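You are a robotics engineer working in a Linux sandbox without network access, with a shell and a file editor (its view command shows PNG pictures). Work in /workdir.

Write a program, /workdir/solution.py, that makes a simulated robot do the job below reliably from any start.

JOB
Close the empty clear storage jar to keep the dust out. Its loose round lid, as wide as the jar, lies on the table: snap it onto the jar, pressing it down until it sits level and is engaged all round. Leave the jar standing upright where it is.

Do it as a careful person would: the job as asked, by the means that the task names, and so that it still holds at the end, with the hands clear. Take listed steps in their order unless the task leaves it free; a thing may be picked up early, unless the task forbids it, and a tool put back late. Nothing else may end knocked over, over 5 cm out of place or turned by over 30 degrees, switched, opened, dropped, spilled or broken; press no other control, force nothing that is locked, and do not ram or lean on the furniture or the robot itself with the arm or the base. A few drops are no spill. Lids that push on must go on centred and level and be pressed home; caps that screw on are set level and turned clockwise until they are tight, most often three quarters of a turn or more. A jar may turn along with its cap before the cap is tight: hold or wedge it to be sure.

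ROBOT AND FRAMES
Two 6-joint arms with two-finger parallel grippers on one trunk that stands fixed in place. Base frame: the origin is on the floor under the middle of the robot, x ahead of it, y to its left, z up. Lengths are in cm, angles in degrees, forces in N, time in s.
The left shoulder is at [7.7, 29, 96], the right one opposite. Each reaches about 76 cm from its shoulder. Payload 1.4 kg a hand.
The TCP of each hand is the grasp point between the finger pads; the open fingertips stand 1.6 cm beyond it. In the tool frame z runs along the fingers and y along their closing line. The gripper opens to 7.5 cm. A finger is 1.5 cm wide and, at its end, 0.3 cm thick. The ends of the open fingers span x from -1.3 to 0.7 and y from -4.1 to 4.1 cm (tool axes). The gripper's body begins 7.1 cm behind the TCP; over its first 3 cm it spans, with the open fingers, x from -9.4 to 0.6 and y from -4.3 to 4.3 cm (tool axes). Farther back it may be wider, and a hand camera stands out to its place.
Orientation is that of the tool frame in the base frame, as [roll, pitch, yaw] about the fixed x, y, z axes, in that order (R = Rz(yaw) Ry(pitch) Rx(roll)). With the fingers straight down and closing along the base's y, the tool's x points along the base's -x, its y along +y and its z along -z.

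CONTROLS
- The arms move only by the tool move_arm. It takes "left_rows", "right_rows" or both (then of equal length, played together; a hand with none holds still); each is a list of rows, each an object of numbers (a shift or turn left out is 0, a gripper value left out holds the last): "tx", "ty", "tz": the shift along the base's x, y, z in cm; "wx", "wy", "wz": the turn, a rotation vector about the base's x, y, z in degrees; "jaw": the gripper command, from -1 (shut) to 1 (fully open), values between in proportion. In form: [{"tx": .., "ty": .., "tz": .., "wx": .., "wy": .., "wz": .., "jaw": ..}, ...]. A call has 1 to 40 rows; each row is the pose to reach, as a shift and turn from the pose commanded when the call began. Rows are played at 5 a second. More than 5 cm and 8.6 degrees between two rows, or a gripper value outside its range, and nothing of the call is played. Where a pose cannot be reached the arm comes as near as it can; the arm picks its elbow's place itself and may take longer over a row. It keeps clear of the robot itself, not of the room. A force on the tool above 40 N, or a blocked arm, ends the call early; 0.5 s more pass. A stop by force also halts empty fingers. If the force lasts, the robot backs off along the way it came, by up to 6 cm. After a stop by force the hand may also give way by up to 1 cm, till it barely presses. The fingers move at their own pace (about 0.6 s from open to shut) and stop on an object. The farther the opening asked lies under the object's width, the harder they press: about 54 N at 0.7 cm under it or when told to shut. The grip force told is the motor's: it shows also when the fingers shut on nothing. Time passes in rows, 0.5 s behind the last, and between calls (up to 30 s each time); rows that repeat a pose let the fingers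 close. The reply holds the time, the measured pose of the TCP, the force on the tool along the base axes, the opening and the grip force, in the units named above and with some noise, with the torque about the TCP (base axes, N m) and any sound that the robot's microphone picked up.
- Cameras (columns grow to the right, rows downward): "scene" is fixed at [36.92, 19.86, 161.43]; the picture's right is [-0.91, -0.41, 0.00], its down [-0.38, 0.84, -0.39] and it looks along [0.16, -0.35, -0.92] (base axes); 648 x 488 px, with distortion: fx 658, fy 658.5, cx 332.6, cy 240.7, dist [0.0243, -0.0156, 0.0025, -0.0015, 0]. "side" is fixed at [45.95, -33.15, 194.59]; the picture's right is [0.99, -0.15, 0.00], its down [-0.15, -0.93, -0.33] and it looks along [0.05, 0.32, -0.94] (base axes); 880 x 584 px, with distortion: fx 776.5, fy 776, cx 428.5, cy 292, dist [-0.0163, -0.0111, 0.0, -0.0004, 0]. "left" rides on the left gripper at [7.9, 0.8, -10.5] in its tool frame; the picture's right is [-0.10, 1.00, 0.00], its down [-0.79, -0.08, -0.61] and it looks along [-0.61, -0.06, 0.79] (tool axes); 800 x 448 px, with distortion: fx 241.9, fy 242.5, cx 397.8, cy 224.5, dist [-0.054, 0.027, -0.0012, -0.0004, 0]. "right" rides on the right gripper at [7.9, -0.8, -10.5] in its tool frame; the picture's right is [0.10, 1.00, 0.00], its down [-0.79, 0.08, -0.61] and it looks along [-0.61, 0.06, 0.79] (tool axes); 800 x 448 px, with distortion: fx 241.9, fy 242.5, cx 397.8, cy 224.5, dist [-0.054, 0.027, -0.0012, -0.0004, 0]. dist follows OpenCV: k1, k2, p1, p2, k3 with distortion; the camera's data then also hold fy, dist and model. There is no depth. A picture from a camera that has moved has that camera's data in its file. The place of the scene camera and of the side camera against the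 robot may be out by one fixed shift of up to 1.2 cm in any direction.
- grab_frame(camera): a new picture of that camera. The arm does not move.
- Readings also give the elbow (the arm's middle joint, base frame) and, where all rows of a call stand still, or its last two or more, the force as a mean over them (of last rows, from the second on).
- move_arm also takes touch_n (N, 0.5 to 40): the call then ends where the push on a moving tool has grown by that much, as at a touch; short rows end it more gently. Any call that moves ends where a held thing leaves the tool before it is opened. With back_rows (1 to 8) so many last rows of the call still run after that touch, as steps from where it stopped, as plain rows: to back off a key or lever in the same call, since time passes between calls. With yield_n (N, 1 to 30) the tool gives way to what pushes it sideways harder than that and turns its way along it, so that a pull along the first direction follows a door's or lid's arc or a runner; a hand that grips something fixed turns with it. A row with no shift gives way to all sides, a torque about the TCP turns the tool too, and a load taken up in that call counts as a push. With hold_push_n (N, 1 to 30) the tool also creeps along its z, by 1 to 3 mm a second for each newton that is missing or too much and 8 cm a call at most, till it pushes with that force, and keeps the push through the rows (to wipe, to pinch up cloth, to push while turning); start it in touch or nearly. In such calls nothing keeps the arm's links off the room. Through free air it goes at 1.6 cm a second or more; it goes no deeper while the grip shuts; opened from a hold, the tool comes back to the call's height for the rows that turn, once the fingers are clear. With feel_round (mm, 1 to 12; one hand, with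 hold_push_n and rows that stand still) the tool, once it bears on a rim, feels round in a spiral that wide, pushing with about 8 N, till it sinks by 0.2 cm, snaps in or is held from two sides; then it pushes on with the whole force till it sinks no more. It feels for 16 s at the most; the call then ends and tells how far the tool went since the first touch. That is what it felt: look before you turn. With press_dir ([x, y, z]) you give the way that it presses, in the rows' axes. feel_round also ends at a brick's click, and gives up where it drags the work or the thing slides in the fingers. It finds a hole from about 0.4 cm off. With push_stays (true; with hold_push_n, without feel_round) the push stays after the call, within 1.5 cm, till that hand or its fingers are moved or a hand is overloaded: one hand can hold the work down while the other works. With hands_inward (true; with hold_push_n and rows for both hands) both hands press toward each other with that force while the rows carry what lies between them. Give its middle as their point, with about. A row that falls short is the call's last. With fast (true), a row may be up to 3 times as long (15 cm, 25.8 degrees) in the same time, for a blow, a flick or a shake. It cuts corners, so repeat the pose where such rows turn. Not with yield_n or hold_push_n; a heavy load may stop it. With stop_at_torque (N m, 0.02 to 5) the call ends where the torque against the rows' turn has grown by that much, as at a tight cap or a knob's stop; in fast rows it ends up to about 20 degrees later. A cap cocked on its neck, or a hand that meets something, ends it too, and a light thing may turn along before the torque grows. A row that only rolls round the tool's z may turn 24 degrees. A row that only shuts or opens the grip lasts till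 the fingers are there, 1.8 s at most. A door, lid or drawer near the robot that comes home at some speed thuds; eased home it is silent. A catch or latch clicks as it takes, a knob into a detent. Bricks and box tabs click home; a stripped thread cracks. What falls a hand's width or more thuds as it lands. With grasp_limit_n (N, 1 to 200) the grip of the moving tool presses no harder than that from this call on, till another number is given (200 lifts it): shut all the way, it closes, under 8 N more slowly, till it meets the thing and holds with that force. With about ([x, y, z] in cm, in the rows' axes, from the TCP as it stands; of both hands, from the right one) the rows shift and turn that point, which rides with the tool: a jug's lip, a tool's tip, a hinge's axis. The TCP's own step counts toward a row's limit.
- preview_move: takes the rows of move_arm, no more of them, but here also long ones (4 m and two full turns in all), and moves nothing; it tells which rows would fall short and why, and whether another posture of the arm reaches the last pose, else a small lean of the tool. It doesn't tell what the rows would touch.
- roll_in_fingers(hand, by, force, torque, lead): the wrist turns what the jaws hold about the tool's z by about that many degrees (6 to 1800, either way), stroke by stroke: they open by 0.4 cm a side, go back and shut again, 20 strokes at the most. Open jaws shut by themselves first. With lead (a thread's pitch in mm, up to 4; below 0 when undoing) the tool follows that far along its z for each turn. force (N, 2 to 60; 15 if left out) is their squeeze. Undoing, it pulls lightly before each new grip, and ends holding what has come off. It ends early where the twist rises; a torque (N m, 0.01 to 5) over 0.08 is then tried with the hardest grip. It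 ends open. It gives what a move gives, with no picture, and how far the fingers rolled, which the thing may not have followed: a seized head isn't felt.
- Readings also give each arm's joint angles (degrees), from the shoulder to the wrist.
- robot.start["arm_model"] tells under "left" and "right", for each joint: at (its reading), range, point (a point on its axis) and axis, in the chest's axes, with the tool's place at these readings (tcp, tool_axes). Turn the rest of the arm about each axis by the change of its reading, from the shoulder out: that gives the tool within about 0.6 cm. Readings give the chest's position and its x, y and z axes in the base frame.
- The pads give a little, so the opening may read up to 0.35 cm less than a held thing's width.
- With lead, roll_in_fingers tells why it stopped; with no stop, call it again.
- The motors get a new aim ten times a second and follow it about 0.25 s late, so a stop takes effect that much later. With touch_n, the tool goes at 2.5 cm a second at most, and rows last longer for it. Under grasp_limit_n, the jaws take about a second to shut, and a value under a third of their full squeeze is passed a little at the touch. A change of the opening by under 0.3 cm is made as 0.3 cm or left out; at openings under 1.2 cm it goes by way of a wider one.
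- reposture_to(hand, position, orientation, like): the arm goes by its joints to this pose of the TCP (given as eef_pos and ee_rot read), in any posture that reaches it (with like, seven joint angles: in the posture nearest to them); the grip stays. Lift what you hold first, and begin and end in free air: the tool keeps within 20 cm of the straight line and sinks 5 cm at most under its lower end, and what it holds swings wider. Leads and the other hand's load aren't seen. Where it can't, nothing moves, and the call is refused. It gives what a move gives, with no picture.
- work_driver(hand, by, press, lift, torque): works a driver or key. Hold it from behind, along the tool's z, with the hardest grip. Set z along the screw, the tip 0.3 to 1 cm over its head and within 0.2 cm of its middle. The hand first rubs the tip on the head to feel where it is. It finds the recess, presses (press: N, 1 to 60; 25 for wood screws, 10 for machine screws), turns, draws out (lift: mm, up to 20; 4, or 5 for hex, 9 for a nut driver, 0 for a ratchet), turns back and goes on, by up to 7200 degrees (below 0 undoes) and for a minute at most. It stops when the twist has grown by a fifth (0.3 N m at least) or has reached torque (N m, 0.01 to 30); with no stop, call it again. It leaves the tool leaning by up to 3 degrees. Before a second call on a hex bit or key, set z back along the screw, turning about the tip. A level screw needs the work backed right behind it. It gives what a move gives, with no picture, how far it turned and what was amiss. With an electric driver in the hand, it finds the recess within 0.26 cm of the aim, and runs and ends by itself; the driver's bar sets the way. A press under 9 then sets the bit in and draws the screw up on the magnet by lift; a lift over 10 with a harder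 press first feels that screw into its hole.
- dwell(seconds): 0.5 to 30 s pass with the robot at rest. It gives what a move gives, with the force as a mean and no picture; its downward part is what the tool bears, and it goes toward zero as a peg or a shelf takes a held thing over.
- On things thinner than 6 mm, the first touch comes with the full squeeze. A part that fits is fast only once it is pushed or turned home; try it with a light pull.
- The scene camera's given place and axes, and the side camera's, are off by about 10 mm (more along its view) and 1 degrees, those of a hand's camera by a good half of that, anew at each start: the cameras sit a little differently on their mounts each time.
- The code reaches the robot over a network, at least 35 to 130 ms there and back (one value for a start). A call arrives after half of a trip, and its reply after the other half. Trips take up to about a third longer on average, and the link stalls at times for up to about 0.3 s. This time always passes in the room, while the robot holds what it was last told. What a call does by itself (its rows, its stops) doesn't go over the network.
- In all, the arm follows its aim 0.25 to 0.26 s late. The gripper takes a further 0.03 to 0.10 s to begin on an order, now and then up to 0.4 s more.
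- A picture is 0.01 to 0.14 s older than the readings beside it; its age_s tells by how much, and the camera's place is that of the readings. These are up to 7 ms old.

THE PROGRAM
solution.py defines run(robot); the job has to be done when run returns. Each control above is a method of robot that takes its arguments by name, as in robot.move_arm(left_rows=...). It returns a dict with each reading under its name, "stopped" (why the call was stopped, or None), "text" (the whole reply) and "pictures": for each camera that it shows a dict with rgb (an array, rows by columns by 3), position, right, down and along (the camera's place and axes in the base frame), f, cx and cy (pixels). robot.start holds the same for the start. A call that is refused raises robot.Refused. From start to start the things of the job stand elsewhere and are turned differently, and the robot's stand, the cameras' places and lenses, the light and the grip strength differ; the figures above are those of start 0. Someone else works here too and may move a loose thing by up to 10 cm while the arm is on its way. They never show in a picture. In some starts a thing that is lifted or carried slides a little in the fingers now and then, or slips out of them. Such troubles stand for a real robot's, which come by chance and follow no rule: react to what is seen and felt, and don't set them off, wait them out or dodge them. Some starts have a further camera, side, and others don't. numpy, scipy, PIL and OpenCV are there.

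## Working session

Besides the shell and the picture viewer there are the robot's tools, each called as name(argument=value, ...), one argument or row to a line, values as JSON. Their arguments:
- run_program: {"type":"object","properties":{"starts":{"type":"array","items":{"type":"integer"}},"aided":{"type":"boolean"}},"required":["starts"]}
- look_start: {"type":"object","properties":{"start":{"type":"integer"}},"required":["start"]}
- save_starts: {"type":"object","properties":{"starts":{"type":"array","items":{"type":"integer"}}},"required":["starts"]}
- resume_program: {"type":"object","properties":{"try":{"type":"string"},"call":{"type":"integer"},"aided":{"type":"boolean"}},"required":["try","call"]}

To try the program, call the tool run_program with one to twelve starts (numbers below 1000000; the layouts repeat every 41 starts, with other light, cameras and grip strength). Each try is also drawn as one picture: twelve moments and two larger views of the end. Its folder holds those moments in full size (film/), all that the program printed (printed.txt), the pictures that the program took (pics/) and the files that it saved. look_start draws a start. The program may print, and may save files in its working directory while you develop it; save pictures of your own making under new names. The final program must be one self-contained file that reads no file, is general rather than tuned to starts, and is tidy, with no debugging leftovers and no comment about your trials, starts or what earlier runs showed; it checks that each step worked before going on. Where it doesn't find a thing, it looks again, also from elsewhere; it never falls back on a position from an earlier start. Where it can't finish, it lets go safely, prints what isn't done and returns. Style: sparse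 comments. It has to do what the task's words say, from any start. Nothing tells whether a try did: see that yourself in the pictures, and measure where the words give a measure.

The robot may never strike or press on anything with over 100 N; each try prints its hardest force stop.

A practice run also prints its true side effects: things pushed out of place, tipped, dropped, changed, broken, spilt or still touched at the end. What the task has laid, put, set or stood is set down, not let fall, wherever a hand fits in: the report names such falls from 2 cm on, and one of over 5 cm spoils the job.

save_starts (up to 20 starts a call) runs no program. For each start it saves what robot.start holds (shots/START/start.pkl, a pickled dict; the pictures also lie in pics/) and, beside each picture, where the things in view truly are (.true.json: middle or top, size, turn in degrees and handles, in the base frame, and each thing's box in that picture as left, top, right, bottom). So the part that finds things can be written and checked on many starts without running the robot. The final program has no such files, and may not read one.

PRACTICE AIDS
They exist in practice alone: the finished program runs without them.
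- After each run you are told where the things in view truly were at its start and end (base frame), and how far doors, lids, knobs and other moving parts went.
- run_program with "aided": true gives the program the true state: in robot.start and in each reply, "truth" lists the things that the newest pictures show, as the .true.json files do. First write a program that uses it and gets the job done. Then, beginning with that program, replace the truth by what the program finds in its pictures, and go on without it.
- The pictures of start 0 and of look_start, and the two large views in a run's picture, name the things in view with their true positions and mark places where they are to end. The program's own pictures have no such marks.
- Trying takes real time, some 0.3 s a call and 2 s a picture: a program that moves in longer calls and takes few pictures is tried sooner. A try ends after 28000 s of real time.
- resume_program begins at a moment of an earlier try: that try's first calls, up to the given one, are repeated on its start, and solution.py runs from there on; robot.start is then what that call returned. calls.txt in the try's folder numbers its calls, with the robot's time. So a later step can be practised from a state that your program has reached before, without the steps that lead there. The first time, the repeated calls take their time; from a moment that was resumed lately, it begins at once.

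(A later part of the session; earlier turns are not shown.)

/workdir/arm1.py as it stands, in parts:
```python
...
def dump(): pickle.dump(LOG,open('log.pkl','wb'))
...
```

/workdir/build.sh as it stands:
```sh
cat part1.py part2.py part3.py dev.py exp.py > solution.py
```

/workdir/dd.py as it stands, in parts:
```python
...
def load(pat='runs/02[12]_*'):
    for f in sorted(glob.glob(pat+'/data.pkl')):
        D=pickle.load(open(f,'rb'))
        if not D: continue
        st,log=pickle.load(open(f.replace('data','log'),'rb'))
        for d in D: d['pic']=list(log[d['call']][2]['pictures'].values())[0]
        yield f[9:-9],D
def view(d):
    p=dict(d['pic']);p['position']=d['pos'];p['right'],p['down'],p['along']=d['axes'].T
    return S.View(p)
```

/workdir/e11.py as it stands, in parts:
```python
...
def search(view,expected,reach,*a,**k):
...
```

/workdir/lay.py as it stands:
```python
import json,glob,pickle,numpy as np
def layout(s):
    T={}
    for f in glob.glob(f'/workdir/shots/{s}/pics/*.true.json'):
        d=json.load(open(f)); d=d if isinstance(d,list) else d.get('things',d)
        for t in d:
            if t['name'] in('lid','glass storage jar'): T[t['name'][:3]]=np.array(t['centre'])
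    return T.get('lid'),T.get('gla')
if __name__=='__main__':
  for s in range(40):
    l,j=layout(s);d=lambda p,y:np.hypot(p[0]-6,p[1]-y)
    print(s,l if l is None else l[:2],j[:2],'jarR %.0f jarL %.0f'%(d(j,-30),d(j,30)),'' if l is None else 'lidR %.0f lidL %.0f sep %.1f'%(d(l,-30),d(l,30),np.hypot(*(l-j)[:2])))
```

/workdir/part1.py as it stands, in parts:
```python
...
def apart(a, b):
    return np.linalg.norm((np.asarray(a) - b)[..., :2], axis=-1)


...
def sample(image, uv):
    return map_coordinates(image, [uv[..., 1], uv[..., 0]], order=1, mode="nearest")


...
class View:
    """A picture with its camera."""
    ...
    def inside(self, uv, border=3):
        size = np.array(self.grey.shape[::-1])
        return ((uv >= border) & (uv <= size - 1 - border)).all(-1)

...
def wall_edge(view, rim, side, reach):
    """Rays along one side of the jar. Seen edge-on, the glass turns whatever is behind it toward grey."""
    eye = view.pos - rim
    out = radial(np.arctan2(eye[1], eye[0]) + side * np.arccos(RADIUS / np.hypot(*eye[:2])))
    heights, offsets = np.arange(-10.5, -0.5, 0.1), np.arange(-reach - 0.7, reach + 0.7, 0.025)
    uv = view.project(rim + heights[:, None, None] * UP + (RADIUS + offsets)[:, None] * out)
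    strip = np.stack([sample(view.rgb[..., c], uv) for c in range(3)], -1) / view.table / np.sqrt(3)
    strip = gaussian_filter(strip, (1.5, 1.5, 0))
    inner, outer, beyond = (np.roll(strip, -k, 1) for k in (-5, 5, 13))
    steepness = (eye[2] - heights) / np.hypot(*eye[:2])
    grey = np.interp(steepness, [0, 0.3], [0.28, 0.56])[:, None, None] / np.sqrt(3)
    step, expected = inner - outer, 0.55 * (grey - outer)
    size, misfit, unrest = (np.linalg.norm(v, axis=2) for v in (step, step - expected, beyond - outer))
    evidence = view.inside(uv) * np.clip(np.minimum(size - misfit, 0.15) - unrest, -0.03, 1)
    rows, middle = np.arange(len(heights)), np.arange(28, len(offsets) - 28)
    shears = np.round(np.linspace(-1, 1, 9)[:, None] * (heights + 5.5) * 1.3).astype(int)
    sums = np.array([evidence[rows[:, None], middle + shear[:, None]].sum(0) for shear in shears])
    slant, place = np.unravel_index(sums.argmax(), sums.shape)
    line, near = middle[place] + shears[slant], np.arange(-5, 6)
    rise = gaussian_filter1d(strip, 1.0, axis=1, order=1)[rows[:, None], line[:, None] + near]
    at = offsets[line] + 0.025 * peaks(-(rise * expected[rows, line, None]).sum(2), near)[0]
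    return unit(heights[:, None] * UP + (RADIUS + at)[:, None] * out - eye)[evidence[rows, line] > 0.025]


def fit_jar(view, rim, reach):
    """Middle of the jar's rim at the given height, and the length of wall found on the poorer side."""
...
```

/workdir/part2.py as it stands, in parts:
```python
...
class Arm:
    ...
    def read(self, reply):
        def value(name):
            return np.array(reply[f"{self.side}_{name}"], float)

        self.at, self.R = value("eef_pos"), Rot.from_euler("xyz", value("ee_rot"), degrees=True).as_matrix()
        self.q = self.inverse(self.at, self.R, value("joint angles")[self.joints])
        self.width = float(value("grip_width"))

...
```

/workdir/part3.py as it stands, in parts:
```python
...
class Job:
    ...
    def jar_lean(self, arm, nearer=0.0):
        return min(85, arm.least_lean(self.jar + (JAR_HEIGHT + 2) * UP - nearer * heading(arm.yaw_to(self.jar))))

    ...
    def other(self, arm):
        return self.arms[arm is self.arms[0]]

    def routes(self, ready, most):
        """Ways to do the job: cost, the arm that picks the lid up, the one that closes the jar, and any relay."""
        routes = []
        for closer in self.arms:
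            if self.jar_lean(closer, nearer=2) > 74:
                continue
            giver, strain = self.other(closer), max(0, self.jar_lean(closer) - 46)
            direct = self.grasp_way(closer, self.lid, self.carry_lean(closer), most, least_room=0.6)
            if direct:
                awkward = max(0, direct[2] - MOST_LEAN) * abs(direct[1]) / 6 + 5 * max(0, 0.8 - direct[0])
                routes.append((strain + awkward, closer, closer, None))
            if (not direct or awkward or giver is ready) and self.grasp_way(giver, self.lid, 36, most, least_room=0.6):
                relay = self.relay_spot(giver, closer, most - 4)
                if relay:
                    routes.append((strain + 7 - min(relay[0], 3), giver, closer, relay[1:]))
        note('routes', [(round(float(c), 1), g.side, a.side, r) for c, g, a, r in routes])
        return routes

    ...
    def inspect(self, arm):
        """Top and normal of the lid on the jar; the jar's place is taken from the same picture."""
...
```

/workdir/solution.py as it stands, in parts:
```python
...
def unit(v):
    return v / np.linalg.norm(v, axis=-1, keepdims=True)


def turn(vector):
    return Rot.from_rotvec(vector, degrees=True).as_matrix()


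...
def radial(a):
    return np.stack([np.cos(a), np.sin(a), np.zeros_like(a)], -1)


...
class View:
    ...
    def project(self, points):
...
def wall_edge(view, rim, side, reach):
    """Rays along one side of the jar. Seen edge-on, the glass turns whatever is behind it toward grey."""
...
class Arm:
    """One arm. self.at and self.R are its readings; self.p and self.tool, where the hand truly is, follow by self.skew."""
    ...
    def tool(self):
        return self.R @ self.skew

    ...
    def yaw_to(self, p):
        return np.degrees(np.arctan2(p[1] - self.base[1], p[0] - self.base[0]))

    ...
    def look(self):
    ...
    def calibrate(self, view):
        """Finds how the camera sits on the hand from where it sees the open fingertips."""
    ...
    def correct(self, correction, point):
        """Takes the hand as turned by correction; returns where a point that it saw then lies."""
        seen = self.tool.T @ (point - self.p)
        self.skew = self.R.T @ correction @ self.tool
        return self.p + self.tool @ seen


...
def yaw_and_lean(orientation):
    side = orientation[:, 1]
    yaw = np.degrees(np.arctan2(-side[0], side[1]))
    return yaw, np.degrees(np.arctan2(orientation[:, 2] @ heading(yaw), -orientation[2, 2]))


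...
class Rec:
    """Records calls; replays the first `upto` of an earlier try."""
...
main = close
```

```bash
cd /workdir; python3 - <<'E'
s=open('part3.py').read()
a="""            if self.jar_lean(closer, nearer=2) > 74:
                continue
            giver, strain = self.other(closer), max(0, self.jar_lean(closer) - 46)
"""
b="""            giver, strain = self.other(closer), max(0, self.jar_lean(closer) - 46)
            if self.jar_lean(closer, nearer=2) > 74 and apart(closer.base, self.jar) > apart(giver.base, self.jar):
                continue
"""
assert a in s
open('part3.py','w').write(s.replace(a,b))
E
sh build.sh; grep -E "calibrate|at grasp|held|set down" runs/029_start1010/notes.txt | cut -c1-150 | head -8; python3 - <<'E'
import pickle,numpy as np
D=pickle.load(open('/workdir/held26.pkl','rb'))
for e in D:
    if e['run'].endswith('1010') and e['chain']==1: print(e['call'],e['side'],e['mount'][0])
E
python3 t13.py
```

```text
[8] calibrate right [-0.11 -1.27 -2.48] 17.66
[10] calibrate right [ 0.75 -0.5   1.56] 3.54
[18] at grasp [0.03 0.01 0.01] lean 54.50 skew [-3.35  0.72  2.38]
[21] held [-0.08  0.39  0.54] [-0.82 -0.   -0.57] 0.83
[23] held [-0.09  0.37  0.56] [-0.82 -0.01 -0.57] 0.89
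[24] set down [-0.01 -0.01 -0.07]
[25] set down [-0.13 -0.09 -0.25]
[32] calibrate left [-0.06 -0.6   0.36] 1.30
21 right [ 8.25994034 -0.29670465 -9.8631508 ]
23 right [ 8.25994034 -0.29670465 -9.8631508 ]
12 [ 69. -10.] [73.8 20.4] {'rl': 20} 44s
13 [ 69. -10.] [69.  19.5] {'rl': 20} 36s
20 [ 69. -10.] [66.8 10.9] {'rl': 9, 'rr': 11} 37s
25 [ 69. -10.] [73.1 20.4] {'rl': 20} 38s
26 [69. -5.] [68.6  7.6] {'rr': 10, 'rl': 8, 'rr2': 2} 41s
27 [ 69. -10.] [69.1 16. ] {'rl': 20} 38s
28 [ 69. -10.] [69.3 24.6] {'rl': 20} 35s
31 [ 69. -15.] [73.1 -3.5] {'rr': 19, 'rl': 1} 29s
38 [ 69. -10.] [76.6 12.4] {'rl': 20} 36s
```

run_program(
  starts=[5192,5233,5274,5315,5356,5397,5438,5479,5186,5227,5268,5309],
  aided=true,
)

```text
start 5192: the program ran to its end; ended at 302 s after 159 calls; force stops 0; side effects: none; picture: runs/036_start5192/film.png
truly, at the start (base frame, cm): glass storage jar middle [68.6, 7.6, 79.7], turned 154.0 degrees
truly, at the end (base frame, cm): glass storage jar middle [68.5, 7.5, 79.7], turned 151.0 degrees
truly, parts that move: temperature dial turns from 0 (shut) to 270 (open) degrees: 0 at the start, 0 to 0 on the way, 0 at the end
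Setback: the lid has not gone into the mouth.
Setback: the lid has not gone into the mouth.
The lid is snapped on and sits level.

start 5233: the program ran to its end; ended at 181 s after 70 calls; force stops 0; side effects: none; picture: runs/036_start5233/film.png
truly, at the start (base frame, cm): glass storage jar middle [68.6, 7.6, 79.7], turned 154.0 degrees
truly, at the end (base frame, cm): glass storage jar middle [68.6, 7.6, 79.7], turned 153.0 degrees
truly, parts that move: temperature dial turns from 0 (shut) to 270 (open) degrees: 0 at the start, 0 to 0 on the way, 0 at the end; soldering station switch turns from 0 (shut) to 24 (open) degrees: -0 at the start, -0 to -0 on the way, -0 at the end
The lid is snapped on and sits level.

start 5274: the program ran to its end; ended at 117 s after 49 calls; force stops 0; side effects: none; picture: runs/036_start5274/film.png
truly, at the start (base frame, cm): glass storage jar middle [68.6, 7.6, 79.7], turned 154.0 degrees
truly, at the end (base frame, cm): glass storage jar middle [68.7, 7.6, 79.7], turned 154.0 degrees
truly, parts that move: temperature dial turns from 0 (shut) to 270 (open) degrees: 0 at the start, 0 to 0 on the way, 0 at the end
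The lid is snapped on and sits level.

start 5315: the program ran to its end; ended at 186 s after 76 calls; force stops 0; side effects: none; picture: runs/036_start5315/film.png
truly, at the start (base frame, cm): glass storage jar middle [68.6, 7.6, 79.7], turned 154.0 degrees; lid middle [69.0, -5.0, 74.9], turned -90.0 degrees
truly, at the end (base frame, cm): glass storage jar middle [68.6, 7.6, 79.7], turned 153.0 degrees
truly, parts that move: temperature dial turns from 0 (shut) to 270 (open) degrees: 0 at the start, 0 to 0 on the way, 0 at the end; soldering station switch turns from 0 (shut) to 24 (open) degrees: -0 at the start, -0 to -0 on the way, -0 at the end
The lid is snapped on and sits level.

start 5356: the program ran to its end; ended at 194 s after 84 calls; force stops 0; side effects: none; picture: runs/036_start5356/film.png
truly, at the start (base frame, cm): glass storage jar middle [68.6, 7.6, 79.7], turned 154.0 degrees; lid middle [69.0, -5.0, 74.9], turned -90.0 degrees
truly, at the end (base frame, cm): glass storage jar middle [68.8, 7.8, 79.7], turned 154.0 degrees
truly, parts that move: temperature dial turns from 0 (shut) to 270 (open) degrees: 0 at the start, 0 to 0 on the way, 0 at the end
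The lid is snapped on and sits level.

start 5397: the program ran to its end; ended at 120 s after 48 calls; force stops 0; side effects: none; picture: runs/036_start5397/film.png
truly, at the start (base frame, cm): glass storage jar middle [68.6, 7.6, 79.7], turned 154.0 degrees; lid middle [69.0, -5.0, 74.9], turned -90.0 degrees
truly, at the end (base frame, cm): glass storage jar middle [68.7, 7.7, 79.7], turned 153.0 degrees
truly, parts that move: temperature dial turns from 0 (shut) to 270 (open) degrees: 0 at the start, 0 to 0 on the way, 0 at the end
The lid is snapped on and sits level.

start 5438: the program ran to its end; ended at 195 s after 83 calls; force stops 0; side effects: none; picture: runs/036_start5438/film.png
truly, at the start (base frame, cm): glass storage jar middle [68.6, 7.6, 79.7], turned 154.0 degrees
truly, at the end (base frame, cm): glass storage jar middle [68.7, 7.6, 79.7], turned 154.0 degrees
truly, parts that move: temperature dial turns from 0 (shut) to 270 (open) degrees: 0 at the start, 0 to 0 on the way, 0 at the end
The lid is snapped on and sits level.

start 5479: the program ran to its end; ended at 189 s after 74 calls; force stops 0; side effects: none; picture: runs/036_start5479/film.png
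truly, at the start (base frame, cm): glass storage jar middle [68.6, 7.6, 79.7], turned 154.0 degrees; lid middle [69.0, -5.0, 74.9], turned -90.0 degrees
truly, at the end (base frame, cm): glass storage jar middle [68.6, 7.6, 79.7], turned 154.0 degrees
truly, parts that move: temperature dial turns from 0 (shut) to 270 (open) degrees: 0 at the start, 0 to 0 on the way, 0 at the end
The lid is snapped on and sits level.

start 5186: the program ran to its end; ended at 183 s after 70 calls; force stops 0; side effects: none; picture: runs/036_start5186/film.png
truly, at the start (base frame, cm): glass storage jar middle [66.8, 10.9, 79.7], turned -18.0 degrees; lid middle [69.0, -10.0, 74.9], turned -90.0 degrees
truly, at the end (base frame, cm): glass storage jar middle [66.9, 10.9, 79.7], turned -18.0 degrees; lid middle [66.9, 10.9, 85.8], turned -74.0 degrees
truly, parts that move: temperature dial turns from 0 (shut) to 270 (open) degrees: 0 at the start, 0 to 0 on the way, 0 at the end; soldering station switch turns from 0 (shut) to 24 (open) degrees: -0 at the start, -0 to -0 on the way, -0 at the end
The lid is snapped on and sits level.

start 5227: the program ran to its end; ended at 175 s after 68 calls; force stops 0; side effects: none; picture: runs/036_start5227/film.png
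truly, at the start (base frame, cm): glass storage jar middle [66.8, 10.9, 79.7], turned -18.0 degrees; lid middle [69.0, -10.0, 74.9], turned -90.0 degrees
truly, at the end (base frame, cm): glass storage jar middle [67.0, 10.9, 79.7], turned -17.0 degrees; lid middle [66.9, 10.9, 85.8], turned -102.0 degrees
truly, parts that move: temperature dial turns from 0 (shut) to 270 (open) degrees: 0 at the start, 0 to 0 on the way, 0 at the end
The lid is snapped on and sits level.

start 5268: the program ran to its end; ended at 175 s after 71 calls; force stops 0; side effects: none; picture: runs/036_start5268/film.png
truly, at the start (base frame, cm): glass storage jar middle [66.8, 10.9, 79.7], turned -18.0 degrees; lid middle [69.0, -10.0, 74.9], turned -90.0 degrees
truly, at the end (base frame, cm): glass storage jar middle [66.8, 10.9, 79.7], turned -18.0 degrees; lid middle [66.8, 10.9, 85.8], turned -74.0 degrees
truly, parts that move: temperature dial turns from 0 (shut) to 270 (open) degrees: 0 at the start, 0 to 0 on the way, 0 at the end; soldering station switch turns from 0 (shut) to 24 (open) degrees: -0 at the start, -0 to -0 on the way, -0 at the end
The lid is snapped on and sits level.

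start 5309: the program ran to its end; ended at 182 s after 71 calls; force stops 0; side effects: none; picture: runs/036_start5309/film.png
truly, at the start (base frame, cm): glass storage jar middle [66.8, 10.9, 79.7], turned -18.0 degrees
truly, at the end (base frame, cm): glass storage jar middle [66.8, 10.9, 79.7], turned -18.0 degrees; lid middle [66.8, 10.9, 85.8], turned -78.0 degrees
truly, parts that move: temperature dial turns from 0 (shut) to 270 (open) degrees: 0 at the start, 0 to 0 on the way, 0 at the end
The lid is snapped on and sits level.
```

```bash
cd /workdir; for d in runs/036_*; do echo "${d#runs/} $(grep -E 'at grasp' $d/notes.txt | sed -E 's/.*lean ([0-9.]+).*/\1/' | tr '\n' ' ') hold: $(grep '] hold' $d/notes.txt | awk '{print $3}' | tr '\n' ' ') br: $(grep 'before release' $d/notes.txt | awk '{print $4}' | tr '\n' ' ') $(grep -c HEARD $d/notes.txt)"; done; grep -vE "see_lid|jar from|   lid|   jar" runs/036_start5192/notes.txt | cut -c1-140 | sed -n 1,75p
```

```text
036_start5186 47.50 48.50  hold: 46.97  br: 0.07  1
036_start5192 50.00 49.50  hold: 48.91 49.62 50.22  br: 0.59 0.56 0.31  1
036_start5227 47.50 50.00  hold: 50.86  br: 0.03  1
036_start5233 50.00 52.00  hold: 51.09  br: 0.04  1
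036_start5268 46.50 47.50  hold: 47.07  br: 0.08  1
036_start5274 50.00  hold: 50.35  br: 0.11  1
036_start5309 46.00 48.00  hold: 47.04  br: 0.12  1
036_start5315 50.00 51.50  hold: 48.42  br: 0.26  1
036_start5356 50.50 51.00  hold: 49.72  br: 0.07  1
036_start5397 51.00  hold: 50.72  br: 0.15  1
036_start5438 51.00 54.50  hold: 48.51  br: 0.26  1
036_start5479 50.50 52.00  hold: 47.38  br: 0.19  1
[2] survey [68.92 -5.02 75.78] [68.4   7.55 74.  ]
[2] routes [(20.5, 'right', 'right', None), (28.2, 'right', 'left', (array([64.92, -4.  , 75.78]), np.float64(39.5)))]
[6] routes [(22.5, 'right', 'right', None), (8.8, 'right', 'left', (array([64.45, -2.  , 75.78]), np.float64(40.5)))]
[8] calibrate right [-0.64 -0.16  0.35] 1.45
[17] at grasp [ 0.01 -0.05  0.1 ] lean 50.00 skew [-1.67  1.6   1.04]
[18] width 6.87
[20] held [0.01 0.01 0.5 ] [-0.76 -0.01 -0.65] 0.79
[22] held [-0.03 -0.    0.57] [-0.75 -0.01 -0.66] 0.78
[23] set down [-0.01  0.05  0.34]
[24] set down [-0.23 -0.11  0.01]
[31] calibrate left [-0.23 -0.26  1.64] 1.58
[40] at grasp [-0.04  0.   -0.06] lean 49.50 skew [-0.22  0.01  0.49]
[41] width 6.87
[43] held [0.06 0.07 0.15] [-0.75  0.01 -0.66] 0.77
[43] hold 48.91 False
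[46] held [-0.17 -0.03  0.37] [-0.76  0.01 -0.65] 0.91
[46] find_jar [68.5   7.95 73.55] 0.61 [69.29  7.77 85.05] 7.20
[48] held [-0.17 -0.04  0.36] [-0.76  0.01 -0.64] 0.86
[48] see_jar [69.16  7.62 85.05] 8.50
[48]    check err [ 0.07  0.03 -0.04] tilt 2.70 2 lean 47.14
[48] veer -0.95
[50] held [-0.14 -0.02  0.35] [-0.76  0.01 -0.65] 0.83
[50] see_jar [69.38  7.25 85.05] 2.50
[50]    check err [-0.02  0.05 -0.14] tilt 17.72 18 lean 67.29
[55] held [-0.14 -0.03  0.34] [-0.76  0.01 -0.65] 0.87
[55] see_jar [69.2   7.78 85.05] 2.10
[55]    check err [ 0.35 -0.2  -0.17] tilt 17.22 17 lean 66.77
[59] held [-0.15 -0.04  0.35] [-0.76  0.01 -0.65] 0.83
[59] see_jar [69.52  7.39 85.05] 2.80
[59]    check err [-0.15  0.02 -0.18] tilt 16.61 17 lean 66.22
[63] held [-0.15 -0.02  0.36] [-0.76  0.01 -0.65] 0.85
[63] see_jar [69.34  7.15 85.05] 2.20
[63]    check err [ 0.01  0.1  -0.21] tilt 17.62 18 lean 67.02
[67] held [-0.13 -0.04  0.33] [-0.76  0.01 -0.65] 0.85
[67] see_jar [69.32  7.51 85.05] 2.20
[67]    check err [ 0.14 -0.28 -0.18] tilt 17.30 17 lean 66.84
[71] held [-0.14 -0.03  0.34] [-0.76  0.01 -0.65] 0.82
[71] see_jar [69.57  7.55 85.05] 2.10
[71]    check err [-0.07 -0.12 -0.12] tilt 16.63 17 lean 66.26
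[75] held [-0.14 -0.02  0.33] [-0.76  0.01 -0.65] 0.84
[75] see_jar [68.94  7.77 85.05] 2.90
[75]    check err [ 0.49 -0.2  -0.18] tilt 18.17 18 lean 67.80
[75]    T held lid-rim [-0.2   0.1   1.25] tilt 18 jar [68.6, 7.6, 79.7] 0
[75] before release 0.59 2.90
[75] SETBACK the lid has not gone into the mouth
[79] hold 49.62 False
[82] held [-0.17 -0.02  0.38] [-0.76  0.01 -0.64] 0.88
[82] find_jar [68.57  7.55 73.55] 0.60 [69.21  7.38 85.05] 8.70
[84] held [-0.14 -0.03  0.34] [-0.77  0.01 -0.64] 0.91
[84] see_jar [69.08  7.47 85.05] 8.60
[84]    check err [ 0.04  0.01 -0.05] tilt 3.18 3 lean 46.82
[84] veer 0.24
[86] held [-0.16 -0.03  0.37] [-0.76  0.01 -0.65] 0.86
[86] see_jar [69.45  7.29 85.05] 1.90
[86]    check err [-0.08  0.05 -0.19] tilt 17.64 18 lean 67.22
[90] held [-0.13 -0.02  0.31] [-0.77  0.01 -0.64] 0.87
[90] see_jar [69.33  7.48 85.05] 1.10
[90]    check err [ 0.08 -0.06 -0.14] tilt 17.48 18 lean 67.39
[94] held [-0.15 -0.03  0.35] [-0.76  0.01 -0.65] 0.81
[94] see_jar [69.11  7.75 85.05] 1.90
[94]    check err [ 0.44 -0.2  -0.17] tilt 17.66 18 lean 67.24
[98] held [-0.15 -0.03  0.35] [-0.76  0.01 -0.65] 0.82
[98] see_jar [69.35  7.35 85.05] 3.00
[98]    check err [ 0.06  0.06 -0.07] tilt 16.81 17 lean 66.56
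[102] held [-0.07 -0.02  0.34] [-0.75  0.01 -0.66] 0.83
[102] see_jar [69.34  7.24 85.05] 2.80
[102]    check err [-0.03  0.08 -0.16] tilt 18.59 18 lean 67.11
[106] held [-0.05 -0.02  0.32] [-0.75  0.01 -0.66] 0.78
[106] see_jar [69.34  7.13 85.05] 2.20
[106]    check err [-0.1  0.1 -0.2] tilt 17.75 17 lean 66.25
[110] held [-0.14 -0.02  0.34] [-0.77  0.01 -0.64] 0.89
[110] see_jar [68.97  7.61 85.05] 2.80
[110]    check err [ 0.48 -0.1  -0.15] tilt 16.50 17 lean 66.72
[110]    T held lid-rim [-0.4  -0.1   1.15] tilt 17 jar [68.6, 7.6, 79.7] 0
[110] before release 0.56 2.80
```

```bash
cd /workdir; cat > e28.py <<'E'
import sys,glob,re,numpy as np
R=[]
for d in sorted(sum((glob.glob(f'runs/{p}*') for p in sys.argv[1:]),[])):
    L=open(d+'/notes.txt').read().split('\n')
    for a,b in zip(L,L[1:]):
        if 'see_jar' in a and 'check err' in b:
            e=np.array(re.search(r'err \[([^\]]*)\]',b)[1].split(),float)
            R.append((float(a.split()[-1]),float(b.split()[-1]),*e,float(re.search(r'tilt (\S+)',b)[1])))
R=np.array(R);print(len(R))
for lo,hi in((0,1.5),(1.5,2.5),(2.5,3.2),(3.2,4),(4,5),(5,7),(7,12)):
    k=(R[:,0]>=lo)&(R[:,0]<hi)
    if k.any(): print('len',lo,hi,k.sum(),'lean',R[k,1].mean().round(),'mean',R[k,2:4].mean(0).round(2),'sd',R[k,2:4].std(0).round(2),'>.3:',(np.hypot(R[k,2],R[k,3])>.3).sum())
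for lo,hi in((0,50),(50,56),(56,60),(60,63),(63,66),(66,68),(68,80)):
    k=(R[:,1]>=lo)&(R[:,1]<hi)
    if k.any(): print('lean',lo,hi,k.sum(),'len',R[k,0].mean().round(1),'mean',R[k,2:4].mean(0).round(2),'sd',R[k,2:4].std(0).round(2),'>.3:',(np.hypot(R[k,2],R[k,3])>.3).sum())
E
python3 e28.py 026 027 028 036; ls runs/036_start5192/pics | sed -n 14,24p
```

```text
140
len 0 1.5 1 lean 67.0 mean [ 0.08 -0.06] sd [0. 0.] >.3: 0
len 1.5 2.5 13 lean 67.0 mean [ 0.11 -0.1 ] sd [0.21 0.13] >.3: 6
len 2.5 3.2 23 lean 67.0 mean [ 0.05 -0.06] sd [0.2  0.08] >.3: 5
len 3.2 4 22 lean 66.0 mean [ 0.04 -0.04] sd [0.1  0.08] >.3: 0
len 4 5 19 lean 65.0 mean [ 0.05 -0.03] sd [0.11 0.05] >.3: 1
len 5 7 28 lean 59.0 mean [0.05 0.01] sd [0.09 0.04] >.3: 0
len 7 12 34 lean 48.0 mean [ 0.1  -0.04] sd [0.15 0.07] >.3: 1
lean 0 50 30 len 9.0 mean [ 0.11 -0.04] sd [0.15 0.07] >.3: 1
lean 50 56 9 len 6.4 mean [ 0.01 -0.01] sd [0.07 0.05] >.3: 0
lean 56 60 17 len 5.7 mean [ 0.1 -0. ] sd [0.08 0.04] >.3: 0
lean 60 63 8 len 5.0 mean [0.07 0.01] sd [0.05 0.03] >.3: 0
lean 63 66 21 len 3.7 mean [ 0.   -0.04] sd [0.08 0.05] >.3: 0
lean 66 68 40 len 2.9 mean [ 0.06 -0.05] sd [0.19 0.1 ] >.3: 9
lean 68 80 15 len 3.4 mean [ 0.1  -0.08] sd [0.16 0.1 ] >.3: 3
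008_right.png
011_right.json
011_right.png
014_right.json
014_right.png
016_right.json
016_right.png
020_right.json
020_right.png
026_right.json
026_right.png
```

```bash
cd /workdir; cat > e29.py <<'E'
# replays a run and draws the wall edges found at the given calls
import sys,pickle,types,cv2,numpy as np
import solution as S
run=sys.argv[1];calls=list(map(int,sys.argv[2:]));st,log=pickle.load(open(f'runs/{run}/log.pkl','rb'))
S.REC=S.Rec(types.SimpleNamespace(),run,max(calls));ims=[]
orig=S.fit_jar
def fj(view,rim,reach):
    r=orig(view,rim,reach)
    if len(S.REC.log) in calls:
        im=np.clip(view.rgb[...,::-1]*1.2,0,255).astype(np.uint8);k=2.2
        im=cv2.resize(im,None,fx=k,fy=k,interpolation=cv2.INTER_CUBIC)
        for side in(-1,1):
            for p in view.project(view.pos+10*S.wall_edge(view,rim,side,reach))[::2]: cv2.circle(im,tuple(((p+.5)*k).astype(int)),1,(0,0,255),-1)
        for h in (0,-3,-6):
            for p in view.project(r[0]+h*S.UP+3.5*S.radial(np.linspace(0,6.28,24))): cv2.circle(im,tuple(((p+.5)*k).astype(int)),1,(255,255,0),-1)
        im=im[int(0*k):int(330*k),int(230*k):int(570*k)][::-1,::-1].copy();cv2.putText(im,f'{len(S.REC.log)} {r[1]:.1f} cam z {(view.pos-rim)[2]:.1f}',(5,20),0,0.7,(0,255,255),2);ims.append(im)
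    return r
S.fit_jar=fj
try: S.main(S.REC)
except Exception as e: print(repr(e))
while len(ims)%2: ims.append(0*ims[0])
cv2.imwrite('m.png',np.vstack([np.hstack(ims[i:i+2]) for i in range(0,len(ims),2)]))
E
python3 e29.py 036_start5192 55 63 75 94
```

```text
Setback: the lid has not gone into the mouth.
Setback: 'types.SimpleNamespace' object has no attribute 'move_arm'.
Setback: 'types.SimpleNamespace' object has no attribute 'move_arm'.
Setback: 'types.SimpleNamespace' object has no attribute 'move_arm'.
Setback: 'types.SimpleNamespace' object has no attribute 'move_arm'.
Setback: 'types.SimpleNamespace' object has no attribute 'move_arm'.
Setback: 'types.SimpleNamespace' object has no attribute 'move_arm'.
Setback: 'types.SimpleNamespace' object has no attribute 'move_arm'.
Setback: 'types.SimpleNamespace' object has no attribute 'move_arm'.
Not done: the jar is not closed, as 'types.SimpleNamespace' object has no attribute 'move_arm'.
```

View /workdir/m.png

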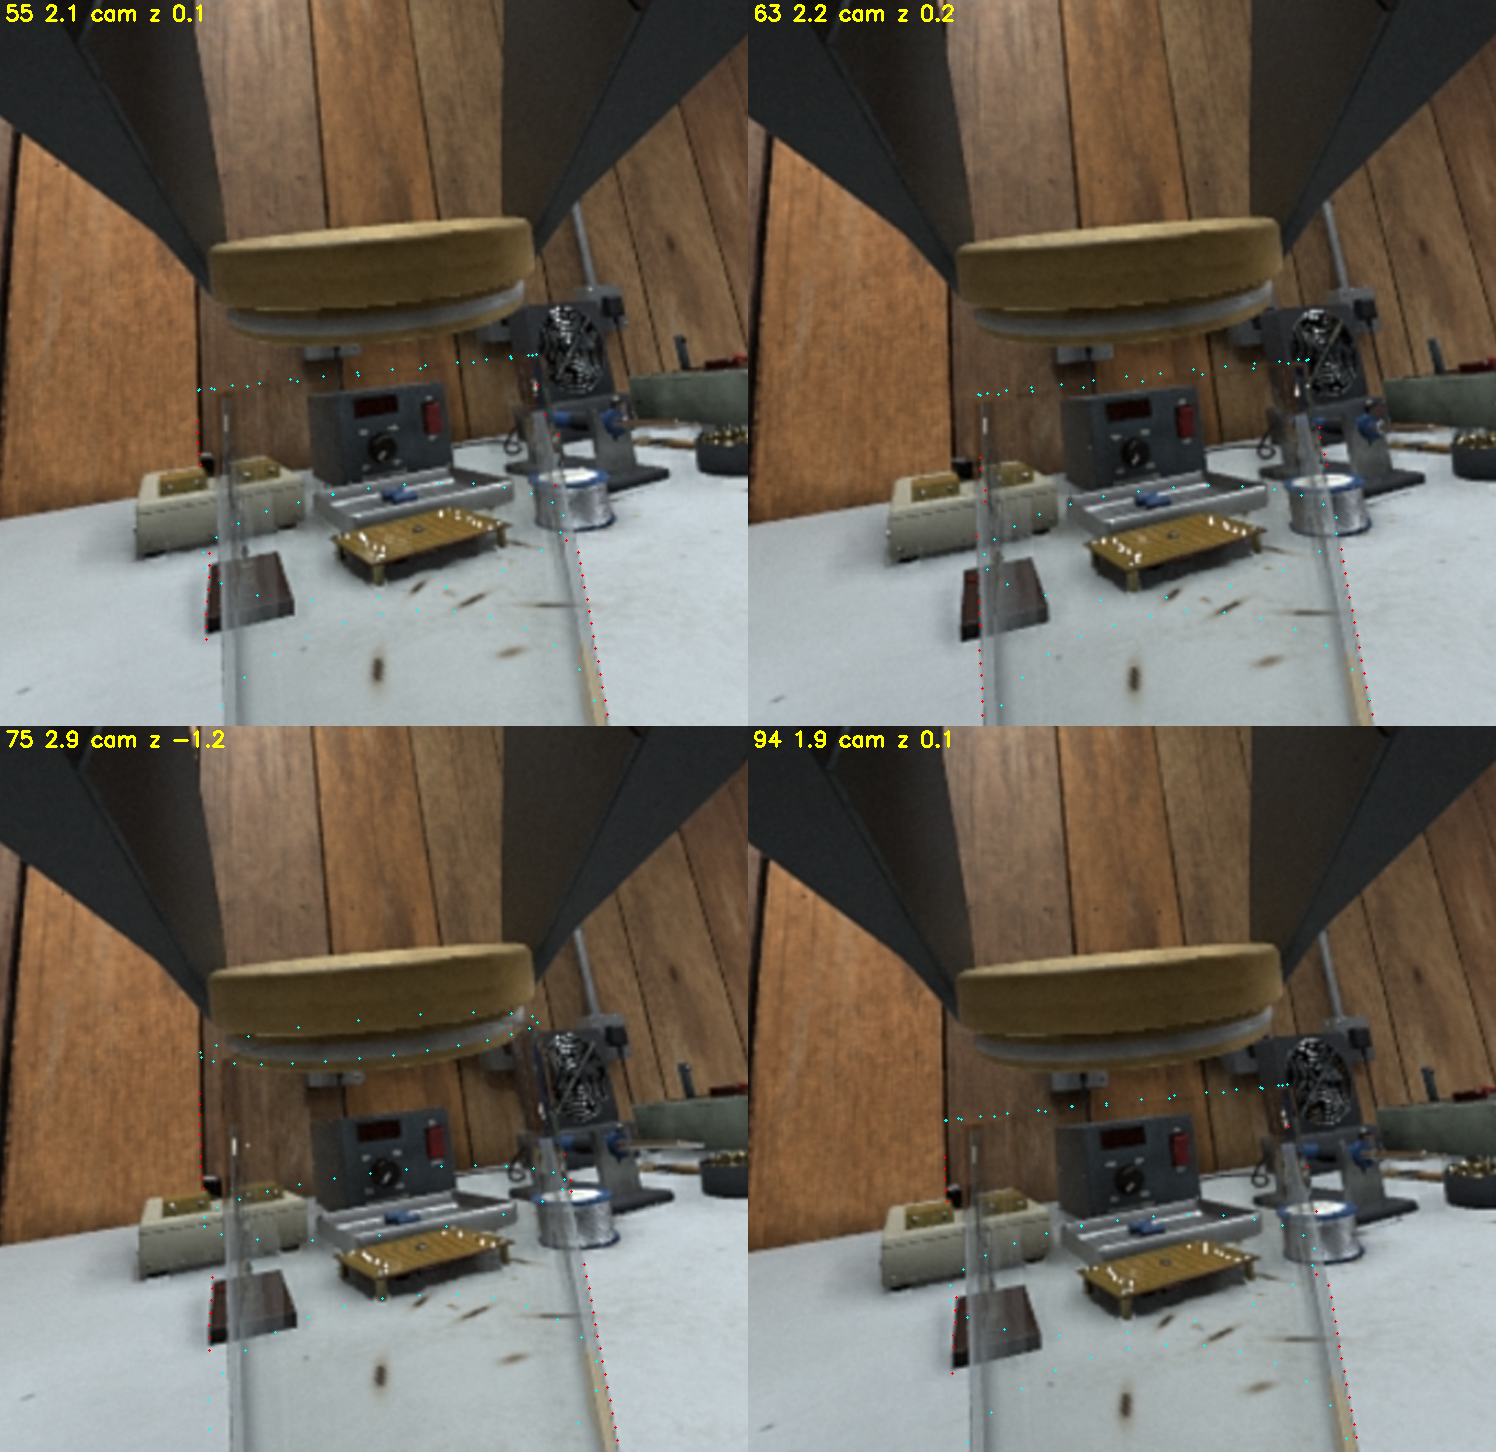

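```bash
cd /workdir; cat > mk_j2.py <<'E'
import sys,pickle,types,glob,re,numpy as np
import solution as S
S.note=lambda *a:None
V=lambda s:np.array(s.split(),float)
out=[]
for d in sorted(sum((glob.glob(f'runs/{p}*') for p in sys.argv[1:]),[])):
    try: st,log=pickle.load(open(f'{d}/log.pkl','rb'));L=open(d+'/notes.txt').read().split('\n')
    except Exception: continue
    arms={};last=None;pend=None
    def arm_at(i):
        n,kw,r=log[i-1];side=kw['camera']
        a=arms.setdefault(side,S.Arm(types.SimpleNamespace(start=st),side,[]));a.robot.grab_frame=lambda camera:r
        return a,a.look()
    for l,nx in zip(L,L[1:]):
        m=re.match(r'\[(\d+)\] calibrate (\w+) \[([^\]]*)\] (\S+)',l)
        if m:
            a,v=arm_at(int(m[1]));a.calibrate(v)
        m=re.match(r'\[(\d+)\] at grasp .* skew \[([^\]]*)\]',l)
        if m:
            side=next(k for k in log[int(m[1])-1][1] if k.endswith('rows'))[:-5]
            if side in arms: arms[side].skew=S.turn(V(m[2]))
        m=re.match(r'\[(\d+)\] veer (\S+)',l)
        if m and abs(float(m[2]))<9: arm_at(int(m[1]))[0].correct(S.turn(float(m[2])*S.UP),S.UP)
        m=re.match(r'\[(\d+)\] held \[([^\]]*)\] \[([^\]]*)\] (\S+)',l)
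        if m: lid=V(m[2]),S.unit(V(m[3]))
        m=re.match(r'\[(\d+)\] see_jar \[([^\]]*)\] (\S+)',l)
        if m:
            a,v=arm_at(int(m[1]));r=log[int(m[1])-1][2];t={x['name'][:3]:x for x in r.get('truth',[])}
            true=None
            if 'gla' in t and 'lid' in t:
                true=a.p+a.tool@(lid[0]-0.89*lid[1])-(np.array(t['lid']['centre'])-t['gla']['centre']-5.75*S.UP)
            out.append(dict(run=d[5:],call=int(m[1]),pic=r['pictures'][a.side],pos=v.pos,axes=v.axes,found=V(m[2]),length=float(m[3]),true=true,lean=S.yaw_and_lean(a.tool)[1],yaw=a.yaw_to(V(m[2]))))
pickle.dump(out,open('jars2.pkl','wb'));print(len(out),sum(e['true'] is not None for e in out))
E
python3 mk_j2.py 024 026 027 028 029 030 031 032 033 034 035 036; ls -la jars2.pkl; nproc; free -g | head -2
```

```text
549 411
-rw-r--r-- 1 agent agent 590751075 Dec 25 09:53 jars2.pkl
2
               total        used        free      shared  buff/cache   available
Mem:               3           0           1           0           2           3
```

```bash
cd /workdir; cat > e30.py <<'E'
# caches the strips along both walls for fast tuning
import pickle,numpy as np,solution as S
from scipy.ndimage import gaussian_filter
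D=pickle.load(open('jars2.pkl','rb'));out=[]
for e in D:
    v=S.View(e['pic']);v.pos,v.axes=e['pos'],e['axes']
    e['rgb']=e.pop('pic');x=dict(e);p=x.pop('rgb')
    x['img']=p['rgb'][:330,200:600].copy();x['K']=v.K.copy();x['K'][0,2]-=200;x['dist']=v.dist;x['table']=v.table
    out.append(x)
pickle.dump(out,open('jars3.pkl','wb'))
E
python3 e30.py; rm jars2.pkl; cat > e31.py <<'E'
import sys,pickle,numpy as np,solution as S
D=pickle.load(open('jars3.pkl','rb'))
def view(e):
    v=S.View.__new__(S.View);v.rgb=e['img'].astype(np.float32);v.grey=v.rgb[...,0];v.K=e['K'];v.dist=e['dist'];v.table=e['table'];v.pos,v.axes=e['pos'],e['axes'];return v
def evaluate(tag,show=False,seed=0):
    rng=np.random.default_rng(seed);R=[]
    for e in D:
        if e['true'] is None or e['lean']<52: continue
        t=np.r_[e['true'][:2],e['found'][2]]
        if S.apart(t,e['found'])>0.8: continue
        f,l=S.fit_jar(view(e),t+rng.normal(0,0.2,3)*[1,1,0],0.8)
        R.append((l,e['lean'],*(S.turn([0,0,-e['yaw']])@(t-f))[:2]))
        if show and np.hypot(R[-1][2]-.04,R[-1][3])>.3: print(e['run'],e['call'],np.round(R[-1],2),end=' | ')
    R=np.array(R);err=np.hypot(R[:,2]-0.04,R[:,3]);k=R[:,1]>64
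    print(f"\n{tag}"[1-show:],len(R),'bad',(err>.3).sum(),'mid',(err>.2).sum(),'short',(R[:,0]<1.5).sum(),(R[:,0]<.8).sum(),'len hi-lean',R[k,0].mean().round(2),'median',np.median(err).round(3),np.median(R[:,2:],0).round(3))
if __name__=='__main__': evaluate('base',True)
E
time python3 e31.py
```

```text
033_start3037 156 [ 5.1  69.64  0.59 -0.09] | 036_start5233 48 [ 0.4  69.13 -3.07  0.82] | 036_start5233 53 [ 2.6  68.85  0.36 -0.21] | 
base 174 bad 3 mid 14 short 1 1 len hi-lean 3.66 median 0.074 [ 0.06 -0.  ]
real	0m4.419s
user	0m4.032s
sys	0m0.466s
```

```bash
cd /workdir; cat > e32.py <<'E'
from e31 import *
np.set_printoptions(precision=2,suppress=True)
import collections
c=collections.Counter()
for e in D:
    if e['true'] is None: continue
    c[e['run'][:3],e['lean']>52,bool(S.apart(e['true'],e['found'])>0.8)]+=1
print({f'{k[0]}{"h" if k[1] else "l"}{"X" if k[2] else ""}':n for k,n in c.items()})
for e in D:
    if e['run'].endswith('5192') and e['call']<80: print(e['call'],e['found'],e['true'],S.fit_jar(view(e),e['found'],0.6),round(e['lean']))
E
python3 e32.py
```

```text
{'024l': 6, '024h': 13, '024lX': 2, '024hX': 10, '026l': 9, '026h': 19, '026lX': 2, '026hX': 5, '028l': 6, '028h': 13, '028hX': 6, '028lX': 1, '031l': 7, '031h': 16, '031lX': 4, '031hX': 7, '032lX': 8, '032l': 12, '032h': 23, '032hX': 13, '033l': 23, '033h': 62, '033lX': 2, '033hX': 7, '035lX': 8, '035hX': 39, '035l': 2, '035h': 7, '036l': 6, '036h': 21, '036lX': 6, '036hX': 46}
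48 [69.16  7.62 85.05] [ 99.83 -12.77  80.01] (array([69.16,  7.62, 85.05]), np.float64(8.4)) 47
50 [69.38  7.25 85.05] [101.78 -13.09  79.91] (array([69.37,  7.24, 85.05]), np.float64(2.7)) 67
55 [69.2   7.78 85.05] [101.86 -12.94  79.89] (array([69.37,  7.68, 85.05]), np.float64(1.5)) 67
59 [69.52  7.39 85.05] [101.78 -12.95  79.87] (array([69.5 ,  7.4 , 85.05]), np.float64(3.2)) 66
63 [69.34  7.15 85.05] [101.78 -13.15  79.85] (array([69.35,  7.15, 85.05]), np.float64(2.1)) 67
67 [69.32  7.51 85.05] [101.76 -13.2   79.88] (array([69.28,  7.51, 85.05]), np.float64(2.4000000000000004)) 67
71 [69.57  7.55 85.05] [101.85 -12.94  79.94] (array([69.68,  7.44, 85.05]), np.float64(2.0)) 66
75 [68.94  7.77 85.05] [101.74 -12.97  79.88] (array([69.05,  7.79, 85.05]), np.float64(2.8000000000000003)) 68
```

```bash
cd /workdir; sed -i "s/t={x\['name'\]\[:3\]:x for x in r.get('truth',\[\])}/t={{'glass storage jar':'gla'}.get(x['name'],x['name']):x for x in r.get('truth',[])}/" mk_j2.py; python3 mk_j2.py 024 026 027 028 029 030 031 032 033 034 035 036; python3 e30.py; rm jars2.pkl; python3 e32.py | head -4; python3 e31.py
```

```text
549 411
{'024l': 8, '024h': 23, '026l': 11, '026h': 24, '028l': 7, '028h': 19, '031l': 11, '031h': 23, '032l': 20, '032h': 36, '033l': 25, '033h': 69, '035l': 9, '035h': 39, '035hX': 7, '035lX': 1, '036l': 12, '036h': 67}
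48 [69.16  7.62 85.05] [69.23  7.63 85.01] (array([69.16,  7.62, 85.05]), np.float64(8.4)) 47
50 [69.38  7.25 85.05] [69.38  7.31 84.91] (array([69.37,  7.24, 85.05]), np.float64(2.7)) 67
55 [69.2   7.78 85.05] [69.46  7.46 84.89] (array([69.37,  7.68, 85.05]), np.float64(1.5)) 67
033_start3032 80 [ 3.1  67.31 -0.38 -0.02] | 033_start3037 156 [ 5.1  69.64  0.59 -0.09] | 035_start4003 49 [ 3.5  68.17  0.69 -0.02] | 035_start4003 54 [ 3.   70.13  0.83 -0.06] | 035_start4003 58 [ 3.2  68.93  0.78 -0.15] | 035_start4987 70 [ 2.   69.86 -0.89  0.15] | 035_start5110 48 [ 2.6  70.45 -0.45 -0.09] | 036_start5192 55 [ 2.1  66.77  0.29 -0.24] | 036_start5192 67 [ 2.8  66.84  0.18 -0.28] | 036_start5192 71 [ 1.9  66.26 -0.26 -0.07] | 036_start5192 75 [ 2.9  67.8   0.4  -0.24] | 036_start5192 110 [ 3.   66.72  0.47 -0.1 ] | 036_start5192 130 [ 1.6  67.53  0.19 -0.28] | 036_start5233 48 [ 2.1  69.13  0.4  -0.19] | 036_start5233 53 [ 2.7  68.85  0.41 -0.18] | 036_start5397 35 [ 4.3  70.31  0.36 -0.1 ] | 
base 300 bad 16 mid 41 short 1 0 len hi-lean 3.33 median 0.095 [ 0.05 -0.01]
```

```bash
cd /workdir; cat > e33.py <<'E'
from e31 import *
from scipy.ndimage import gaussian_filter
np.set_printoptions(precision=2,suppress=True,linewidth=220)
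P=[];offs=np.arange(-0.7,0.41,0.05)
for e in D:
    if e['true'] is None or e['lean']<62 or e['length']<3 or S.apart(e['true'],e['found'])>0.15: continue
    v=view(e);rim=e['found'];eye=v.pos-rim
    for side in(-1,1):
        out=S.radial(np.arctan2(eye[1],eye[0])+side*np.arccos(S.RADIUS/np.hypot(*eye[:2])))
        h=np.arange(-8,-0.5,0.1);uv=v.project(rim+h[:,None,None]*S.UP+(S.RADIUS+offs)[:,None]*out)
        st=np.stack([S.sample(v.rgb[...,c],uv) for c in range(3)],-1)/v.table
        for row,ins,hh in zip(st,v.inside(uv).all(1),h):
            if ins and row[-5:].std(0).max()<0.02: P.append((row[-4:].mean(),(eye[2]-hh)/np.hypot(*eye[:2]),*row.mean(1)))
P=np.array(P);print(offs)
for lo,hi in((0.1,.3),(.3,.45),(.45,.6),(.6,.85),(.85,1.2)):
  for a,b in((-1,.15),(.15,.3),(.3,2)):
    k=(P[:,0]>lo)&(P[:,0]<hi)&(P[:,1]>a)&(P[:,1]<b)
    if k.sum()>30: print(lo,a,k.sum(),np.median(P[k,2:],0))
k=(P[:,0]>.85)&(P[:,1]>.3);print(np.percentile(P[k,2:],[10,90],axis=0))
E
python3 e33.py
```

```text
[-0.7  -0.65 -0.6  -0.55 -0.5  -0.45 -0.4  -0.35 -0.3  -0.25 -0.2  -0.15 -0.1  -0.05  0.    0.05  0.1   0.15  0.2   0.25  0.3   0.35  0.4 ]
0.1 -1 273 [0.25 0.24 0.26 0.29 0.29 0.29 0.29 0.28 0.26 0.26 0.26 0.26 0.25 0.24 0.24 0.23 0.22 0.22 0.21 0.21 0.21 0.21 0.2 ]
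0.1 0.15 174 [0.35 0.37 0.38 0.39 0.41 0.42 0.44 0.44 0.44 0.43 0.45 0.48 0.49 0.49 0.39 0.29 0.24 0.23 0.22 0.23 0.23 0.23 0.23]
0.1 0.3 141 [0.34 0.37 0.39 0.41 0.42 0.43 0.44 0.45 0.47 0.49 0.49 0.49 0.54 0.58 0.54 0.34 0.23 0.21 0.22 0.22 0.22 0.22 0.22]
0.3 -1 440 [0.3  0.3  0.3  0.31 0.31 0.31 0.3  0.28 0.28 0.28 0.29 0.29 0.29 0.3  0.33 0.35 0.36 0.36 0.37 0.36 0.36 0.36 0.36]
0.3 0.15 273 [0.42 0.43 0.45 0.46 0.46 0.46 0.45 0.45 0.45 0.45 0.46 0.48 0.5  0.49 0.45 0.42 0.4  0.39 0.39 0.39 0.4  0.39 0.39]
0.45 -1 230 [0.38 0.39 0.38 0.38 0.37 0.35 0.33 0.32 0.29 0.28 0.32 0.39 0.38 0.34 0.37 0.46 0.5  0.5  0.5  0.5  0.5  0.5  0.5 ]
0.45 0.15 297 [0.49 0.49 0.5  0.51 0.51 0.51 0.5  0.48 0.47 0.47 0.49 0.52 0.53 0.54 0.51 0.51 0.51 0.51 0.51 0.5  0.51 0.5  0.5 ]
0.45 0.3 59 [0.51 0.54 0.55 0.57 0.57 0.56 0.55 0.53 0.53 0.54 0.56 0.59 0.61 0.6  0.53 0.5  0.51 0.5  0.5  0.49 0.49 0.5  0.5 ]
0.6 0.15 210 [0.58 0.58 0.61 0.61 0.61 0.58 0.55 0.53 0.49 0.49 0.53 0.58 0.59 0.6  0.64 0.7  0.75 0.78 0.79 0.79 0.79 0.79 0.79]
0.6 0.3 57 [0.76 0.76 0.75 0.74 0.71 0.68 0.65 0.62 0.59 0.61 0.65 0.69 0.68 0.69 0.72 0.79 0.83 0.84 0.84 0.83 0.83 0.83 0.82]
0.85 0.15 1128 [0.82 0.82 0.82 0.81 0.79 0.76 0.72 0.67 0.62 0.6  0.64 0.7  0.72 0.72 0.76 0.87 0.94 0.95 0.94 0.94 0.94 0.94 0.94]
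0.85 0.3 4559 [0.86 0.86 0.85 0.84 0.82 0.79 0.75 0.71 0.67 0.65 0.68 0.75 0.77 0.77 0.79 0.88 0.95 0.97 0.97 0.97 0.97 0.97 0.97]
[[0.8  0.81 0.8  0.79 0.77 0.74 0.7  0.66 0.62 0.6  0.61 0.65 0.7  0.71 0.72 0.76 0.84 0.9  0.9  0.9  0.9  0.9  0.9 ]
 [0.9  0.9  0.89 0.88 0.86 0.84 0.81 0.76 0.72 0.71 0.77 0.8  0.81 0.82 0.91 0.99 1.01 1.01 1.01 1.01 1.01 1.01 1.  ]]
```

```bash
cd /workdir; cat > e34.py <<'E'
import e31,solution as S,numpy as np,inspect,sys
from e31 import *
src=inspect.getsource(S.wall_edge)
def variant(tag,*reps,show=False):
    s=src
    for a,b in reps:
        assert a in s,a;s=s.replace(a,b)
    exec(s,S.__dict__);evaluate(tag,show)
e31.D[:]=[e for e in D if not(e['run'].startswith('035') and e['run'][-4:] in('4003','4987','5110'))]
EV="np.minimum(size - misfit, 0.15) - unrest"
if __name__=='__main__':
  variant('base')
  for lam,k in((1,1.2),(1,1.5),(2,1.2)): variant(f'over {lam} {k}',(EV,EV+f" - {lam}*np.maximum(0,size-{k}*np.linalg.norm(expected,axis=2))"))
  for mu in(0.3,0.6,1): variant(f'deep {mu}',(EV,EV+f" - {mu}*np.linalg.norm(np.roll(strip,22,1)-outer-0.55*expected,axis=2)"))
  for mu in(0.3,0.6): variant(f'line {mu}',(EV,EV+f" - {mu}*np.linalg.norm(np.roll(strip,11,1)-outer-1.3*expected,axis=2)"))
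  for cap in(0.06,0.1): variant(f'cap {cap}',("-0.03, 1)",f"-0.03, {cap})"))
  for lo in(0.0,0.015,0.06): variant(f'low {lo}',("-0.03, 1)",f"-{lo}, 1)"))
E
python3 e34.py
```

```text
base 282 bad 9 mid 32 short 2 0 len hi-lean 3.36 median 0.09 [ 0.05 -0.01]
over 1 1.2 282 bad 5 mid 20 short 10 0 len hi-lean 3.01 median 0.086 [ 0.06 -0.01]
over 1 1.5 282 bad 5 mid 24 short 9 0 len hi-lean 3.15 median 0.087 [ 0.05 -0.01]
over 2 1.2 282 bad 4 mid 20 short 15 3 len hi-lean 2.81 median 0.079 [ 0.06 -0.  ]
deep 0.3 282 bad 4 mid 20 short 9 0 len hi-lean 3.04 median 0.084 [ 0.06 -0.01]
deep 0.6 282 bad 2 mid 14 short 12 1 len hi-lean 2.77 median 0.081 [ 0.07 -0.  ]
deep 1 282 bad 3 mid 15 short 23 2 len hi-lean 2.53 median 0.081 [ 0.08 -0.  ]
line 0.3 282 bad 5 mid 22 short 5 0 len hi-lean 3.18 median 0.086 [ 0.06 -0.01]
line 0.6 282 bad 4 mid 19 short 7 0 len hi-lean 3.05 median 0.083 [ 0.07 -0.01]
cap 0.06 282 bad 16 mid 44 short 5 1 len hi-lean 3.31 median 0.096 [ 0.05 -0.01]
cap 0.1 282 bad 12 mid 35 short 3 0 len hi-lean 3.34 median 0.093 [ 0.05 -0.01]
low 0.0 282 bad 10 mid 37 short 3 0 len hi-lean 3.37 median 0.089 [ 0.06 -0.01]
low 0.015 282 bad 8 mid 35 short 2 0 len hi-lean 3.37 median 0.09 [ 0.05 -0.01]
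low 0.06 282 bad 9 mid 31 short 1 0 len hi-lean 3.36 median 0.089 [ 0.06 -0.01]
```

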